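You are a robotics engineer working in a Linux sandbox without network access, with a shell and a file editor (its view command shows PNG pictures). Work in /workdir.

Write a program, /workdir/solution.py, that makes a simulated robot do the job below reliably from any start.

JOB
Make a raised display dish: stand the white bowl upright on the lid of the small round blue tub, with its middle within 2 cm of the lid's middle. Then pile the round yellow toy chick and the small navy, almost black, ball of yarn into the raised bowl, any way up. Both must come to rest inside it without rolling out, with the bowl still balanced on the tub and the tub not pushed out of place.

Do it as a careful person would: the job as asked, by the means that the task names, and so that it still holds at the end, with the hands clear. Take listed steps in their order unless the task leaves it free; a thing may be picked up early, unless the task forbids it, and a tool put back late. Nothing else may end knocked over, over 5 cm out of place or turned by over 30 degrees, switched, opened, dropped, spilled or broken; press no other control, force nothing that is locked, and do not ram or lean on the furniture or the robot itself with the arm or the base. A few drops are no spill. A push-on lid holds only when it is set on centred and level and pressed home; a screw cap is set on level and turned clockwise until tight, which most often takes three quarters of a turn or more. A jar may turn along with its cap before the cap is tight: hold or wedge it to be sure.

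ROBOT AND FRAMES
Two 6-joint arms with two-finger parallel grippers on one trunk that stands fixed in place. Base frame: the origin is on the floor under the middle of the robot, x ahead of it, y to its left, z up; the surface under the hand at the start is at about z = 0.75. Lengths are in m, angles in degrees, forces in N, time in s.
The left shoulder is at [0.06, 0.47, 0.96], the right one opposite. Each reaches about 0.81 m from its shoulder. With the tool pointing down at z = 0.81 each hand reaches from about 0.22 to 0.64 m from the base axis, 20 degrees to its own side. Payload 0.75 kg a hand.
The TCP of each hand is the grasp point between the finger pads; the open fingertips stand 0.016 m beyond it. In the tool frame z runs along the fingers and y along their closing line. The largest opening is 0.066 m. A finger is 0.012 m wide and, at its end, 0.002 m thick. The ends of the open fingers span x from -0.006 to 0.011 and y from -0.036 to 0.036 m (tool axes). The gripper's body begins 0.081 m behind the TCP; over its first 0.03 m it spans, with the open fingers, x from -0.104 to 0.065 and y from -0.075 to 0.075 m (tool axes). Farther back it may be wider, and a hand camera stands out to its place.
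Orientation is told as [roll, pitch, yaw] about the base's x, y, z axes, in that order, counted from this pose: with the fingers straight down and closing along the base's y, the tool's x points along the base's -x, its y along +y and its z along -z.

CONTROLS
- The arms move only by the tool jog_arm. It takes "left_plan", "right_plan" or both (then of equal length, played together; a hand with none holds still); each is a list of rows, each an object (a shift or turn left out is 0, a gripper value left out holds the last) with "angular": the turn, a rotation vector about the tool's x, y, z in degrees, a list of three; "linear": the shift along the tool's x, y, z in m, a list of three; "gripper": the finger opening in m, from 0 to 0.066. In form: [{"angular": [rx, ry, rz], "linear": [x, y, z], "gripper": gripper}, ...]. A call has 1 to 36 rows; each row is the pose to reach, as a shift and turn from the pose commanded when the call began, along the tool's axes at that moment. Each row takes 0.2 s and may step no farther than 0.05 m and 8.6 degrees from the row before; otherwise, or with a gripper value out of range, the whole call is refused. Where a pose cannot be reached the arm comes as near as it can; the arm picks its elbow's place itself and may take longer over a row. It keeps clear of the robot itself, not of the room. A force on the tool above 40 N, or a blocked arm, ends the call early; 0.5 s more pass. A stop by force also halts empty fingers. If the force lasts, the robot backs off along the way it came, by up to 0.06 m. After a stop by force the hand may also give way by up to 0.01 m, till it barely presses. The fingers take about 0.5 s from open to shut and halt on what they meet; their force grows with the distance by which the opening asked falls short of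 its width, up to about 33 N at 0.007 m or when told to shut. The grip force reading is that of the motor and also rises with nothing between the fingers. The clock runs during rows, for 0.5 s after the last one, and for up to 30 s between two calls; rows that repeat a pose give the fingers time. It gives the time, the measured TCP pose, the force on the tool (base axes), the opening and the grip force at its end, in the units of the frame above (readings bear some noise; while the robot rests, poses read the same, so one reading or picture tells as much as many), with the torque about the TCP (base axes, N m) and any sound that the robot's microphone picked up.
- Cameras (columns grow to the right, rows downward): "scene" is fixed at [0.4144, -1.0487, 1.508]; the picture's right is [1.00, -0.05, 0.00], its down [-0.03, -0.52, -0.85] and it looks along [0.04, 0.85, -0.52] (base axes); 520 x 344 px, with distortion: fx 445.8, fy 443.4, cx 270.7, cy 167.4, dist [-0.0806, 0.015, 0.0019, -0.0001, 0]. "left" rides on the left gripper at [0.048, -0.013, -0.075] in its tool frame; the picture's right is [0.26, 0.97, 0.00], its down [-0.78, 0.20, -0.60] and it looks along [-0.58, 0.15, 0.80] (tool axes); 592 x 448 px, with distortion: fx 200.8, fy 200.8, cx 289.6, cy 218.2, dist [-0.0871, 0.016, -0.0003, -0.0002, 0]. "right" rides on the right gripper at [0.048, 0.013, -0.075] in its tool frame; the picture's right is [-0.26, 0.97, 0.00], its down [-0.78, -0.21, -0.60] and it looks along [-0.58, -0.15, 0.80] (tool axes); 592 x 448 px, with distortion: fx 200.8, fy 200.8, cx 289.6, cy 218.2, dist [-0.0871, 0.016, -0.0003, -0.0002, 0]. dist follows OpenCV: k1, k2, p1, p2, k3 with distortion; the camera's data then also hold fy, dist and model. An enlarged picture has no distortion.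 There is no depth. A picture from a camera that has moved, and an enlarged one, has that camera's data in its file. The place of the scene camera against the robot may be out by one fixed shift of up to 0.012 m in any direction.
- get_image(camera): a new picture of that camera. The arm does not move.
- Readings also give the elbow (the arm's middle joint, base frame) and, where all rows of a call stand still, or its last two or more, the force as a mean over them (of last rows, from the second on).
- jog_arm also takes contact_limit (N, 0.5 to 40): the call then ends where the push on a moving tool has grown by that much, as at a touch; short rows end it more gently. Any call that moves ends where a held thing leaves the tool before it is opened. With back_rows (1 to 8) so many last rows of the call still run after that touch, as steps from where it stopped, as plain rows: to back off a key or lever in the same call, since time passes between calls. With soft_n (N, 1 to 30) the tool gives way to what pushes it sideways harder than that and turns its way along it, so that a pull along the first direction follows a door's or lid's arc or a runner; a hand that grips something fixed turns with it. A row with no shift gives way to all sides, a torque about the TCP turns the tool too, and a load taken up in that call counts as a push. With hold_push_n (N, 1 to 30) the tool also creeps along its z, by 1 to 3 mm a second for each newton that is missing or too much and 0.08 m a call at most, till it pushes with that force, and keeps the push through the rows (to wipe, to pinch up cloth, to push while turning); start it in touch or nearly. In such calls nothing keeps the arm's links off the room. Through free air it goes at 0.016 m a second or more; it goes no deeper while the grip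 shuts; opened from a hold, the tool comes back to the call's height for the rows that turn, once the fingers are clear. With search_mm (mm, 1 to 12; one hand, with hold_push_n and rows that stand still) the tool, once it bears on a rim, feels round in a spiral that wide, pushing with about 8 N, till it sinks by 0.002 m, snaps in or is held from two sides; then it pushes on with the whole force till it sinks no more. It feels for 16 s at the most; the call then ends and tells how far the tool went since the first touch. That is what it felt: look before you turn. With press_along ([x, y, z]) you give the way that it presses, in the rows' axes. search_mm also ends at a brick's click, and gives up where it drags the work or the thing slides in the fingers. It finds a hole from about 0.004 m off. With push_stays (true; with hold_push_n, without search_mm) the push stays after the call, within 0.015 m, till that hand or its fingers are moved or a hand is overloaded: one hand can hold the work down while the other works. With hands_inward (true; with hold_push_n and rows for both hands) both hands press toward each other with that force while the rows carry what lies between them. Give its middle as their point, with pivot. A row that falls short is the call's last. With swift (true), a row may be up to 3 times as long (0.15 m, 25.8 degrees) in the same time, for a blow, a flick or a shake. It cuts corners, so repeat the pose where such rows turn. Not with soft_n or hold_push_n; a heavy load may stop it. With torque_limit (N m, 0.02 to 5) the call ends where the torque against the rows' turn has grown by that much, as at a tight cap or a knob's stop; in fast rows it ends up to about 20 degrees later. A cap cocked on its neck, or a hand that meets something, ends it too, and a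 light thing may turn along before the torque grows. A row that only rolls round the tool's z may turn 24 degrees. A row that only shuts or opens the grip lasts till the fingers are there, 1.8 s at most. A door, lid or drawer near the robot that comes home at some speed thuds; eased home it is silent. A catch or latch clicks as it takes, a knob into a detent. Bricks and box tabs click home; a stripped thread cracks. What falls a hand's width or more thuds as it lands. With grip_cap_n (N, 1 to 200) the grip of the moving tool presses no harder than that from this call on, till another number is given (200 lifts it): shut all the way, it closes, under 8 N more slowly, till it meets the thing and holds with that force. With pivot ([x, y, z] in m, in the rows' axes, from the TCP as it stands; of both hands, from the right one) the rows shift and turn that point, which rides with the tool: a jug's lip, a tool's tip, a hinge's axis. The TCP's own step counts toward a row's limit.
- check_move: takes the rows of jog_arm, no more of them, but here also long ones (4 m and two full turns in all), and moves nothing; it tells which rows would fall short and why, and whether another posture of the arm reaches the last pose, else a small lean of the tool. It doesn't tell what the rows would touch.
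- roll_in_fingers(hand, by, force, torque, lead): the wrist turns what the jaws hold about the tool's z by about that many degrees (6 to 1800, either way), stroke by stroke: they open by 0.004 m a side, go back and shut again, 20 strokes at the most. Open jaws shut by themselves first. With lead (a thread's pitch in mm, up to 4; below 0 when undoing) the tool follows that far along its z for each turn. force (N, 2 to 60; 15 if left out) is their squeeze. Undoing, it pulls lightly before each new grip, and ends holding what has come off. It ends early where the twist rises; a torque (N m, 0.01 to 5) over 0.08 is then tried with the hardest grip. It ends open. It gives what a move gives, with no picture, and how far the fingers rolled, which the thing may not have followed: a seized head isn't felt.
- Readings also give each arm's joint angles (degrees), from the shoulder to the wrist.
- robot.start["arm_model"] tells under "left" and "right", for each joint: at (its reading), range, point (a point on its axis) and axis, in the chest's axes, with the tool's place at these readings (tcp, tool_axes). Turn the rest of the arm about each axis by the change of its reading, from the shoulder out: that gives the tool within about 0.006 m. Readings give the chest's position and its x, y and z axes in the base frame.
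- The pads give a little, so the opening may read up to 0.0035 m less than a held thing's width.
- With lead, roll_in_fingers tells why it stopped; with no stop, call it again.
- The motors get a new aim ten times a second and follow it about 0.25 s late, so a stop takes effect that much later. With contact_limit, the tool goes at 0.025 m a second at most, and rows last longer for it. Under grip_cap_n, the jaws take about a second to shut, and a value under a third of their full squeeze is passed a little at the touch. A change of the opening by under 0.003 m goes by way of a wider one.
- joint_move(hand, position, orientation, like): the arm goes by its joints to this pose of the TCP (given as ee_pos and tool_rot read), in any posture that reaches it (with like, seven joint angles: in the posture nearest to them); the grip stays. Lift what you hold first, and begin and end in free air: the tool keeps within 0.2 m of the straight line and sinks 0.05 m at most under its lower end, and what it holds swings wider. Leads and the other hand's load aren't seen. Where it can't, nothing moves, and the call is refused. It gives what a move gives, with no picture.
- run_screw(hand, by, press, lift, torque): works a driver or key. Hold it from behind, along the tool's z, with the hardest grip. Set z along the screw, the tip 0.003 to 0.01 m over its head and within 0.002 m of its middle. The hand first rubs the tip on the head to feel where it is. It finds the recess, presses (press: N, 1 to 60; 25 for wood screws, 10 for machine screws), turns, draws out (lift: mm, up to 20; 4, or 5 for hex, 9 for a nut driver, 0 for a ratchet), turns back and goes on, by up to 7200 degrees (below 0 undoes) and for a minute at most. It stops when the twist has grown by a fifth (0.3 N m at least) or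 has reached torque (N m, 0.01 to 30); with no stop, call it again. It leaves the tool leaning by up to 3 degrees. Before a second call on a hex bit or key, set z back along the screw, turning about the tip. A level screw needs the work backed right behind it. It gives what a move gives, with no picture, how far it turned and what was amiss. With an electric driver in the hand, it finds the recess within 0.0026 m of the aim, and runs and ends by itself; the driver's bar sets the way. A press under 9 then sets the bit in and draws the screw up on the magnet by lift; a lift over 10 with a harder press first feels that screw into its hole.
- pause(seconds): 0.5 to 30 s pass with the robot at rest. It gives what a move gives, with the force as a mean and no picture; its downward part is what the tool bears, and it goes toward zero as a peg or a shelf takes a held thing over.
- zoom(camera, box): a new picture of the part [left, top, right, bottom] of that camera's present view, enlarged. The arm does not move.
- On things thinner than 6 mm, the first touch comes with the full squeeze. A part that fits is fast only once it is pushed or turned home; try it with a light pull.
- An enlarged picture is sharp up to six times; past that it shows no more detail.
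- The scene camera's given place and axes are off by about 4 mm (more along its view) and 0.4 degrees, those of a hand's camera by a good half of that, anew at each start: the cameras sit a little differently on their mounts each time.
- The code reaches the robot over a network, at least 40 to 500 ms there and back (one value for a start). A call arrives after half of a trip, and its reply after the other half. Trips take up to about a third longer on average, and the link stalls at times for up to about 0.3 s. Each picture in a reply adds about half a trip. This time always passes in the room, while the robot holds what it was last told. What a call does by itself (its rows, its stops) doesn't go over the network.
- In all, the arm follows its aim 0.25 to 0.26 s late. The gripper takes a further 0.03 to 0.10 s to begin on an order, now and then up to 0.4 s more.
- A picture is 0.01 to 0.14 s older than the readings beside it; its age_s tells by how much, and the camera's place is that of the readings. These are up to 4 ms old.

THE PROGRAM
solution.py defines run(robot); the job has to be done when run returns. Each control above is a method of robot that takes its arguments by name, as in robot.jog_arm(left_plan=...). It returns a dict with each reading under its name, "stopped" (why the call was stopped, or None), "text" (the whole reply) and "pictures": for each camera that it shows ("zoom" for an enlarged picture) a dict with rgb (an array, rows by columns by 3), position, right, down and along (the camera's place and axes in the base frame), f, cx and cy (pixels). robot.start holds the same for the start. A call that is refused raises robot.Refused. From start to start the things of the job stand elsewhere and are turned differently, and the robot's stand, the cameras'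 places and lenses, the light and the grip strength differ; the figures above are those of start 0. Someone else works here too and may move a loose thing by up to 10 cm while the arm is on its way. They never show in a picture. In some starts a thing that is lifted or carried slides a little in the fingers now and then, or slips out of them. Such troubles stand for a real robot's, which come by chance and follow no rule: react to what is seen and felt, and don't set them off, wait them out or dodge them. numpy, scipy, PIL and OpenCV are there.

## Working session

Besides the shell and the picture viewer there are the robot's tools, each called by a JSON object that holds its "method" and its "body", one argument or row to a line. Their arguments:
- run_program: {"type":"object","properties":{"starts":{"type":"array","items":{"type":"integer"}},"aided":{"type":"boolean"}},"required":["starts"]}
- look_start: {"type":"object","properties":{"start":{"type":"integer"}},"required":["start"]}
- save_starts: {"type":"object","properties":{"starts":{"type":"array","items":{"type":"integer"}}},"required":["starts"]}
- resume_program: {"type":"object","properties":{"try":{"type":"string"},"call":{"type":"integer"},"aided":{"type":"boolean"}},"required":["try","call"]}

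Start 0 reads:
clock: 0.0
left_ee_pos: [0.3454, 0.0794, 0.9891]
left_tool_rot: [0.6, 0.4, 0.0]
left_ft_force: [-0.3, 0.6, -0.9]
left_moment: [-0.04, 0.01, -0.02]
left_width: 0.066
left_grasp_force: 0.1
left_joint angles: [53.9, 26.4, 0.0, 66.2, 0.0, 88.2, 53.8]
left_elbow: [0.1707, 0.3196, 1.2019]
right_ee_pos: [0.3438, -0.2383, 1.0438]
right_tool_rot: [-0.4, 0.5, -0.1]
right_ft_force: [-0.2, 0.4, -0.2]
right_moment: [-0.04, 0.01, 0.01]
right_width: 0.0657
right_grasp_force: 0.0
right_joint angles: [39.2, 1.8, 0.0, 91.0, 0.0, 87.9, 39.3]
right_elbow: [0.1113, -0.4263, 1.2584]
chest position: [-0.0001, 0.0, 0.96]
chest axes: [[1.0, -0.0002, 0.0], [0.0002, 1.0, 0.0], [0.0, 0.0, 1.0]]
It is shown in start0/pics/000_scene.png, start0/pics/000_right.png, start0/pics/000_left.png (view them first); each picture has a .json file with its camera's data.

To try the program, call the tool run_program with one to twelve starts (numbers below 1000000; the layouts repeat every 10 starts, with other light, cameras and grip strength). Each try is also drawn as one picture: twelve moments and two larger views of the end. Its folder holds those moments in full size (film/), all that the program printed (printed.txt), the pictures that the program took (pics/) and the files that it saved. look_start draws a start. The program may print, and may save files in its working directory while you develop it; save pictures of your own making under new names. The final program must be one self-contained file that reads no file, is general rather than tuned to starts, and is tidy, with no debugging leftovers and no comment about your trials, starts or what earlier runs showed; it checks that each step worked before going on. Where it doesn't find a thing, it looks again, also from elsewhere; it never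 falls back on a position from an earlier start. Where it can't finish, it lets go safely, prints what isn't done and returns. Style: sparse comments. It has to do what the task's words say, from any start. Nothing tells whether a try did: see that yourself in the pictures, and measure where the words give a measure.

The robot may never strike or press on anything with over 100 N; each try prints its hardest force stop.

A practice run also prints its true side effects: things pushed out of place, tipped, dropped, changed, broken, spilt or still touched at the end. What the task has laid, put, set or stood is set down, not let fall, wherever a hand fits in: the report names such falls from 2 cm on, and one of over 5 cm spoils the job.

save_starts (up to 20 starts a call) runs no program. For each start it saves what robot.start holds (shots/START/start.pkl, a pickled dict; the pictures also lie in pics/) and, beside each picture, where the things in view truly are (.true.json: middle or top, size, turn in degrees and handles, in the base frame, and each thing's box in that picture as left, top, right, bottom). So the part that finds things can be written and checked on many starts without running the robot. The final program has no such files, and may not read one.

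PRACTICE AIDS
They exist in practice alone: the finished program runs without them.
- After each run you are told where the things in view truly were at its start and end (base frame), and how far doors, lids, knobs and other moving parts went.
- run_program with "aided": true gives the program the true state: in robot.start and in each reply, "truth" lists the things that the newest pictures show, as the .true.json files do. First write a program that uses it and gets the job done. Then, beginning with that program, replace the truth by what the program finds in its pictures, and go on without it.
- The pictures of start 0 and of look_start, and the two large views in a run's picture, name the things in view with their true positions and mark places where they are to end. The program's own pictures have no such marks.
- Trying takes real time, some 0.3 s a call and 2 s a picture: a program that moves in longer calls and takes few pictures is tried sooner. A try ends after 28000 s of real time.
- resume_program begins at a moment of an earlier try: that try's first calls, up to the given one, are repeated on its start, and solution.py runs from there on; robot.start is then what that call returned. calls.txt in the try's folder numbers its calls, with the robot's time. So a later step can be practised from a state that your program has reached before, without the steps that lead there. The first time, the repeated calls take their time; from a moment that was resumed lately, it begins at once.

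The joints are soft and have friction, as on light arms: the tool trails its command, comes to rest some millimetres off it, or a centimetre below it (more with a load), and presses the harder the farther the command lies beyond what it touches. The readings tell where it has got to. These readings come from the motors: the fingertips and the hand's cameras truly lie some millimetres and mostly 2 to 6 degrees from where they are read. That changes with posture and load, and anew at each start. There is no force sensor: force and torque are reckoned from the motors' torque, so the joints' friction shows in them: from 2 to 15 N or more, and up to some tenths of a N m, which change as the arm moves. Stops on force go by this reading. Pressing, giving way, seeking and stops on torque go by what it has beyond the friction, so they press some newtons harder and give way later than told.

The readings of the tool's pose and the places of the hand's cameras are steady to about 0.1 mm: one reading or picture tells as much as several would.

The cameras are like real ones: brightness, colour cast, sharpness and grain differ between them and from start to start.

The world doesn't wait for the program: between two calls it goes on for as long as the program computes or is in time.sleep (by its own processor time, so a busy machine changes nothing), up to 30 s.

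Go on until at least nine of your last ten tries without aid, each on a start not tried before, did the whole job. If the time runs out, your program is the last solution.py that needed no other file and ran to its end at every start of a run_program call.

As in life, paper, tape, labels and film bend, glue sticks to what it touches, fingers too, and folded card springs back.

```bash
cd /workdir; ls -laR . | head -50; cat start0/pics/*.json; nproc; free -g; python3 -V; pip list 2>/dev/null
```

```text
.:
total 16
drwxr-xr-x  4 agent agent 4096 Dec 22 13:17 .
drwxr-xr-x 22 root  root  4096 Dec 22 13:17 ..
drwxr-xr-x  2 agent agent 4096 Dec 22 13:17 pics
drwxr-xr-x  3 agent agent 4096 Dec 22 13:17 start0

./pics:
total 8
drwxr-xr-x 2 agent agent 4096 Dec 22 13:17 .
drwxr-xr-x 4 agent agent 4096 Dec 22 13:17 ..

./start0:
total 12
drwxr-xr-x 3 agent agent 4096 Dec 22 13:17 .
drwxr-xr-x 4 agent agent 4096 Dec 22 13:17 ..
drwxr-xr-x 2 agent agent 4096 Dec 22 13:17 pics

./start0/pics:
total 808
drwxr-xr-x 2 agent agent   4096 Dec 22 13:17 .
drwxr-xr-x 3 agent agent   4096 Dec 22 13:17 ..
-rw-r--r-- 1 agent agent    274 Jan  1  1970 000_left.json
-rw-r--r-- 1 agent agent 291538 Jan  1  1970 000_left.png
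-rw-r--r-- 1 agent agent    278 Jan  1  1970 000_right.json
-rw-r--r-- 1 agent agent 288885 Jan  1  1970 000_right.png
-rw-r--r-- 1 agent agent    276 Jan  1  1970 000_scene.json
-rw-r--r-- 1 agent agent 220183 Jan  1  1970 000_scene.png
{"position": [0.2977, 0.0655, 1.0637], "right": [-0.2563, 0.9665, 0.0103], "down": [0.7799, 0.2005, 0.5928], "along": [0.571, 0.16, -0.8053], "f": 200.8, "cx": 289.6, "cy": 218.2, "fy": 200.8, "dist": [-0.0871, 0.016, -0.0003, -0.0002, 0], "model": "radial", "age_s": 0.041}{"position": [0.297, -0.2248, 1.1188], "right": [0.2572, 0.9662, -0.0116], "down": [0.7807, -0.2008, 0.5917], "along": [0.5695, -0.1613, -0.806], "f": 200.8, "cx": 289.6, "cy": 218.2, "fy": 200.8, "dist": [-0.0871, 0.016, -0.0003, -0.0002, 0], "model": "radial", "age_s": 0.021}{"position": [0.4144, -1.0487, 1.508], "right": [0.9986, -0.0521, 0.0], "down": [-0.0273, -0.5234, -0.8517], "along": [0.0444, 0.8505, -0.5241], "f": 445.8, "cx": 270.7, "cy": 167.4, "fy": 443.4, "dist": [-0.0806, 0.015, 0.0019, -0.0001, 0], "model": "radial", "age_s": 0.053}2
               total        used        free      shared  buff/cache   available
Mem:               3           0           3           0           0           3
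Swap:              0           0           0
Python 3.13.15
```

View /workdir/start0/pics/000_scene.png

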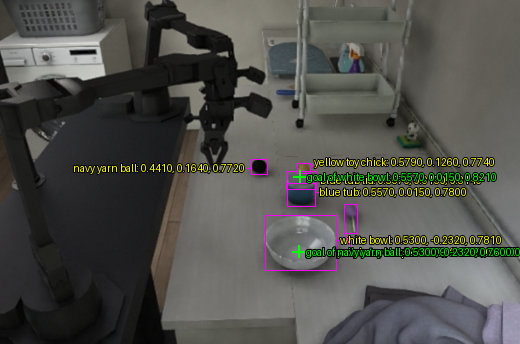

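View /workdir/start0/pics/000_right.png

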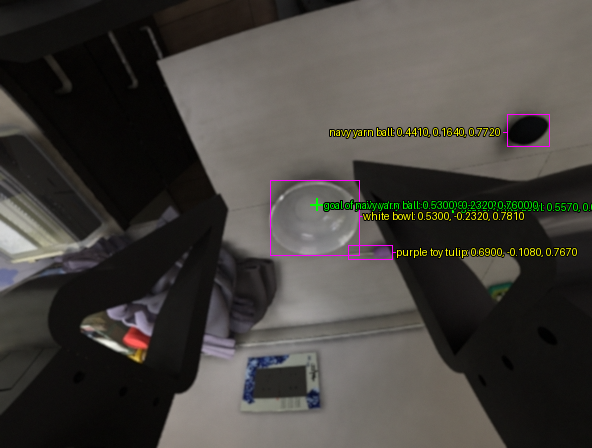

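View /workdir/start0/pics/000_left.png

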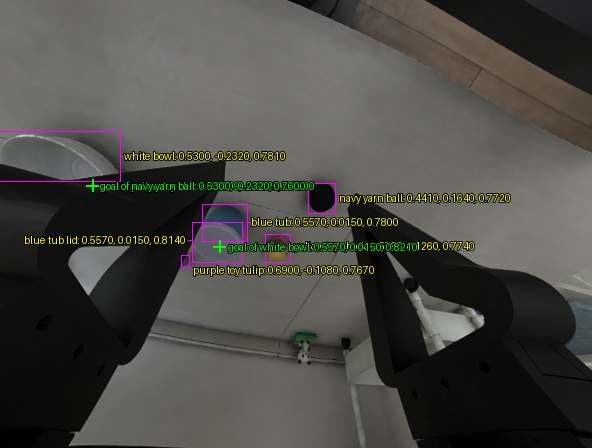

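{"method": "save_starts", "body": {
  "starts": [0,1,2,3,4,5,6,7,8,9,10,11,12,13,14,15,16,17,18,19]
}}

```text
shots/0: start.pkl, pics/000_scene.true.json, pics/000_right.true.json, pics/000_left.true.json
shots/1: start.pkl, pics/000_scene.true.json, pics/000_right.true.json, pics/000_left.true.json
shots/2: start.pkl, pics/000_scene.true.json, pics/000_right.true.json, pics/000_left.true.json
shots/3: start.pkl, pics/000_scene.true.json, pics/000_right.true.json, pics/000_left.true.json
shots/4: start.pkl, pics/000_scene.true.json, pics/000_right.true.json, pics/000_left.true.json
shots/5: start.pkl, pics/000_scene.true.json, pics/000_right.true.json, pics/000_left.true.json
shots/6: start.pkl, pics/000_scene.true.json, pics/000_right.true.json, pics/000_left.true.json
shots/7: start.pkl, pics/000_scene.true.json, pics/000_right.true.json, pics/000_left.true.json
shots/8: start.pkl, pics/000_scene.true.json, pics/000_right.true.json, pics/000_left.true.json
shots/9: start.pkl, pics/000_scene.true.json, pics/000_right.true.json, pics/000_left.true.json
shots/10: start.pkl, pics/000_scene.true.json, pics/000_right.true.json, pics/000_left.true.json
shots/11: start.pkl, pics/000_scene.true.json, pics/000_right.true.json, pics/000_left.true.json
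shots/12: start.pkl, pics/000_scene.true.json, pics/000_right.true.json, pics/000_left.true.json
shots/13: start.pkl, pics/000_scene.true.json, pics/000_right.true.json, pics/000_left.true.json
shots/14: start.pkl, pics/000_scene.true.json, pics/000_right.true.json, pics/000_left.true.json
shots/15: start.pkl, pics/000_scene.true.json, pics/000_right.true.json, pics/000_left.true.json
shots/16: start.pkl, pics/000_scene.true.json, pics/000_right.true.json, pics/000_left.true.json
shots/17: start.pkl, pics/000_scene.true.json, pics/000_right.true.json, pics/000_left.true.json
shots/18: start.pkl, pics/000_scene.true.json, pics/000_right.true.json, pics/000_left.true.json
shots/19: start.pkl, pics/000_scene.true.json, pics/000_right.true.json, pics/000_left.true.json
```

```bash
cd /workdir; ls -R shots/0; cat shots/0/pics/000_scene.true.json; echo; python3 -c "
import pickle,pprint
s=pickle.load(open('shots/0/start.pkl','rb'))
for k,v in s.items():
    if k=='pictures':
        for c,p in v.items():
            print(c,{a:(b if a!='rgb' else (b.shape,b.dtype)) for a,b in p.items()})
    else: print(k,repr(v))
"; python3 -c "
import cv2,numpy,scipy,PIL
print(cv2.__version__,numpy.__version__,scipy.__version__,PIL.__version__)
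"; python3 -c "help('modules')" 2>/dev/null | tail -80; which gcc g++ cc
```

```text
shots/0:
pics
start.pkl

shots/0/pics:
000_left.json
000_left.png
000_left.true.json
000_right.json
000_right.png
000_right.true.json
000_scene.json
000_scene.png
000_scene.true.json
{"time_s": 0.0, "things": [{"name": "white bowl", "centre": [0.53, -0.232, 0.781], "size": [0.17, 0.166, 0.061], "yaw": 18.0, "tilt": 0, "foot_top_z": [0.75, 0.811], "box": [265, 215, 336, 270]}, {"name": "blue tub lid", "centre": [0.557, 0.015, 0.814], "size": [0.086, 0.086, 0.008], "yaw": -146.0, "tilt": 0, "foot_top_z": [0.81, 0.818], "box": [286, 171, 316, 189]}, {"name": "yellow toy chick", "centre": [0.579, 0.126, 0.774], "size": [0.04, 0.042, 0.049], "yaw": -124.0, "tilt": 0, "foot_top_z": [0.75, 0.799], "box": [297, 163, 310, 173]}, {"name": "navy yarn ball", "centre": [0.441, 0.164, 0.772], "size": [0.05, 0.05, 0.046], "yaw": -75.0, "tilt": 45, "foot_top_z": [0.732, 0.811], "box": [251, 159, 267, 174]}, {"name": "blue tub", "centre": [0.557, 0.015, 0.78], "size": [0.082, 0.08, 0.06], "yaw": -146.0, "tilt": 0, "foot_top_z": [0.75, 0.81], "box": [287, 183, 315, 206]}, {"name": "purple toy tulip", "centre": [0.69, -0.108, 0.767], "size": [0.11, 0.034, 0.034], "yaw": -86.0, "tilt": 65, "foot_top_z": [0.742, 0.792], "box": [344, 204, 357, 233]}]}
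stopped None
text 'clock: 0.0\nleft_ee_pos: [0.3454, 0.0794, 0.9891]\nleft_tool_rot: [0.6, 0.4, 0.0]\nleft_ft_force: [-0.3, 0.6, -0.9]\nleft_moment: [-0.04, 0.01, -0.02]\nleft_width: 0.066\nleft_grasp_force: 0.1\nleft_joint angles: [53.9, 26.4, 0.0, 66.2, 0.0, 88.2, 53.8]\nleft_elbow: [0.1707, 0.3196, 1.2019]\nright_ee_pos: [0.3438, -0.2383, 1.0438]\nright_tool_rot: [-0.4, 0.5, -0.1]\nright_ft_force: [-0.2, 0.4, -0.2]\nright_moment: [-0.04, 0.01, 0.01]\nright_width: 0.0657\nright_grasp_force: 0.0\nright_joint angles: [39.2, 1.8, 0.0, 91.0, 0.0, 87.9, 39.3]\nright_elbow: [0.1113, -0.4263, 1.2584]\nchest position: [-0.0001, 0.0, 0.96]\nchest axes: [[1.0, -0.0002, 0.0], [0.0002, 1.0, 0.0], [0.0, 0.0, 1.0]]'
clock 0.0
left_ee_pos [0.3454, 0.0794, 0.9891]
left_tool_rot [0.6, 0.4, 0.0]
left_ft_force [-0.3, 0.6, -0.9]
left_moment [-0.04, 0.01, -0.02]
left_width 0.066
left_grasp_force 0.1
left_joint angles [53.9, 26.4, 0.0, 66.2, 0.0, 88.2, 53.8]
left_elbow [0.1707, 0.3196, 1.2019]
right_ee_pos [0.3438, -0.2383, 1.0438]
right_tool_rot [-0.4, 0.5, -0.1]
right_ft_force [-0.2, 0.4, -0.2]
right_moment [-0.04, 0.01, 0.01]
right_width 0.0657
right_grasp_force 0.0
right_joint angles [39.2, 1.8, 0.0, 91.0, 0.0, 87.9, 39.3]
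right_elbow [0.1113, -0.4263, 1.2584]
chest position [-0.0001, 0.0, 0.96]
chest axes [[1.0, -0.0002, 0.0], [0.0002, 1.0, 0.0], [0.0, 0.0, 1.0]]
scene {'position': array([ 0.4144, -1.0487,  1.508 ]), 'right': array([ 0.9986, -0.0521,  0.    ]), 'down': array([-0.0273, -0.5234, -0.8517]), 'along': array([ 0.0444,  0.8505, -0.5241]), 'f': 445.8, 'cx': 270.7, 'cy': 167.4, 'fy': 443.4, 'dist': array([-0.0806,  0.015 ,  0.0019, -0.0001,  0.    ]), 'model': 'radial', 'age_s': 0.053, 'rgb': ((344, 520, 3), dtype('uint8'))}
right {'position': array([ 0.297 , -0.2248,  1.1188]), 'right': array([ 0.2572,  0.9662, -0.0116]), 'down': array([ 0.7807, -0.2008,  0.5917]), 'along': array([ 0.5695, -0.1613, -0.806 ]), 'f': 200.8, 'cx': 289.6, 'cy': 218.2, 'fy': 200.8, 'dist': array([-0.0871,  0.016 , -0.0003, -0.0002,  0.    ]), 'model': 'radial', 'age_s': 0.021, 'rgb': ((448, 592, 3), dtype('uint8'))}
left {'position': array([0.2977, 0.0655, 1.0637]), 'right': array([-0.2563,  0.9665,  0.0103]), 'down': array([0.7799, 0.2005, 0.5928]), 'along': array([ 0.571 ,  0.16  , -0.8053]), 'f': 200.8, 'cx': 289.6, 'cy': 218.2, 'fy': 200.8, 'dist': array([-0.0871,  0.016 , -0.0003, -0.0002,  0.    ]), 'model': 'radial', 'age_s': 0.041, 'rgb': ((448, 592, 3), dtype('uint8'))}
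arm_model {'left': {'at': [53.86, 26.36, 0.0, 66.23, -0.01, 88.19, 53.81], 'range': [[-175.0, 175.0], [-104.0, 70.0], [0.0, 0.0], [2.0, 178.0], [-175.0, 175.0], [-105.0, 126.0], [-175.0, 175.0]], 'point': [[0.06, 0.47, -0.0481], [0.06, 0.47, 0.0], [0.06, 0.47, 0.0], [0.17, 0.3193, 0.2424], [0.2878, 0.158, 0.2334], [0.3468, 0.0773, 0.2288], [0.3459, 0.0785, 0.1241]], 'axis': [[0.0, 0.0, -1.0], [0.8076, 0.5897, 0.0], [0.0, 0.0, 0.0], [0.8076, 0.5897, 0.0], [-0.5891, 0.8068, 0.0451], [0.8076, 0.5897, 0.0001], [0.0079, -0.0111, 0.9999]], 'slides': [False, False, False, False, False, False, False], 'tcp': [0.3453, 0.0795, 0.0291], 'tool_axes': [[-1.0, 0.0001, 0.0071], [0.0002, 0.9999, 0.0111], [-0.0071, 0.0111, -0.9999]]}, 'right': {'at': [39.22, 1.79, 0.0, 90.98, 0.02, 87.89, 39.28], 'range': [[-175.0, 175.0], [-104.0, 70.0], [0.0, 0.0], [2.0, 178.0], [-175.0, 175.0], [-105.0, 126.0], [-175.0, 175.0]], 'point': [[0.06, -0.47, -0.048], [0.06, -0.47, 0.0], [0.06, -0.47, 0.0], [0.1134, -0.4264, 0.298], [0.2681, -0.3001, 0.2883], [0.3455, -0.2369, 0.2835], [0.3446, -0.2377, 0.1788]], 'axis': [[0.0, 0.0, 1.0], [-0.6324, 0.7747, 0.0], [0.0, 0.0, 0.0], [-0.6324, 0.7747, 0.0], [0.7738, 0.6316, -0.0483], [-0.6323, 0.7747, 0.0003], [-0.0091, -0.007, -0.9999]], 'slides': [False, False, False, False, False, False, False], 'tcp': [0.3438, -0.2384, 0.0838], 'tool_axes': [[-1.0, 0.0018, 0.0083], [0.0017, 1.0, -0.007], [-0.0083, -0.007, -0.9999]]}}
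4.12.0 2.3.5 1.16.1 12.3.0
__future__          _string             fileinput           resource
__hello__           _strptime           fnmatch             rlcompleter
__phello__          _struct             fractions           robot_link
_abc                _suggestions        fsspec              runpy
_aix_support        _symtable           ftplib              sched
_android_support    _sysconfig          functools           scipy
_apple_support      _sysconfigdata__linux_x86_64-linux-gnu gc                  secrets
_ast                _testbuffer         genericpath         select
_asyncio            _testcapi           getopt              selectors
_bisect             _testclinic         getpass             shelve
_blake2             _testclinic_limited gettext             shlex
_bz2                _testexternalinspection glfw                shutil
_codecs             _testimportmultiple glob                signal
_codecs_cn          _testinternalcapi   graphlib            site
_codecs_hk          _testlimitedcapi    grp                 smtplib
_codecs_iso2022     _testmultiphase     gzip                socket
_codecs_jp          _testsinglephase    hashlib             socketserver
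_codecs_kr          _thread             heapq               sqlite3
_codecs_tw          _threading_local    hmac                sre_compile
_collections        _tokenize           html                sre_constants
_collections_abc    _tracemalloc        http                sre_parse
_colorize           _typing             idlelib             ssl
_compat_pickle      _uuid               imaplib             stat
_compression        _warnings           importlib           statistics
_contextvars        _weakref            importlib_resources string
_csv                _weakrefset         inspect             stringprep
_ctypes             _xxtestfuzz         io                  struct
_ctypes_test        _zoneinfo           ipaddress           subprocess
_curses             abc                 itertools           symtable
_curses_panel       absl                json                sys
_datetime           antigravity         keyword             sysconfig
_dbm                argparse            linecache           syslog
_decimal            array               locale              tabnanny
_elementtree        ast                 logging             tarfile
_functools          asyncio             lzma                tempfile
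_gdbm               atexit              mailbox             termios
_hashlib            base64              marshal             test
_heapq              bdb                 math                textwrap
_imp                binascii            mimetypes           this
_interpchannels     bisect              mmap                threading
_interpqueues       builtins            modulefinder        time
_interpreters       bz2                 mujoco              timeit
_io                 cProfile            multiprocessing     tkinter
_ios_support        calendar            netrc               token
_json               cmath               ntpath              tokenize
_locale             cmd                 nturl2path          tomllib
_lsprof             code                numbers             trace
_lzma               codecs              numpy               traceback
_markupbase         codeop              opcode              tracemalloc
_md5                collections         operator            tty
_multibytecodec     colorsys            optparse            turtle
_multiprocessing    compileall          os                  turtledemo
_opcode             concurrent          pathlib             types
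_opcode_metadata    configparser        pdb                 typing
_operator           contextlib          pickle              typing_extensions
_osx_support        contextvars         pickletools         unicodedata
_pickle             copy                pkgutil             unittest
_posixshmem         copyreg             platform            urllib
_posixsubprocess    csv                 plistlib            uuid
_py_abc             ctypes              poplib              venv
_pydatetime         curses              posix               warnings
_pydecimal          cv2                 posixpath           wave
_pyio               dataclasses         pprint              weakref
_pylong             datetime            profile             webbrowser
_pyrepl             dbm                 pstats              wsgiref
_queue              decimal             pty                 xml
_random             difflib             pwd                 xmlrpc
_sha1               dis                 py_compile          xxlimited
_sha2               doctest             pyclbr              xxlimited_35
_sha3               email               pydoc               xxsubtype
_signal             encodings           pydoc_data          zipapp
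_sitebuiltins       ensurepip           pyexpat             zipfile
_socket             enum                queue               zipimport
_sqlite3            errno               quopri              zipp
_sre                etils               random              zlib
_ssl                faulthandler        re                  zoneinfo

Enter any module name to get more help.  Or, type "modules spam" to search
for modules whose name or summary contain the string "spam".
which: no gcc in (/usr/local/sbin:/usr/local/bin:/usr/sbin:/usr/bin:/sbin:/bin)
which: no g++ in (/usr/local/sbin:/usr/local/bin:/usr/sbin:/usr/bin:/sbin:/bin)
which: no cc in (/usr/local/sbin:/usr/local/bin:/usr/sbin:/usr/bin:/sbin:/bin)
```

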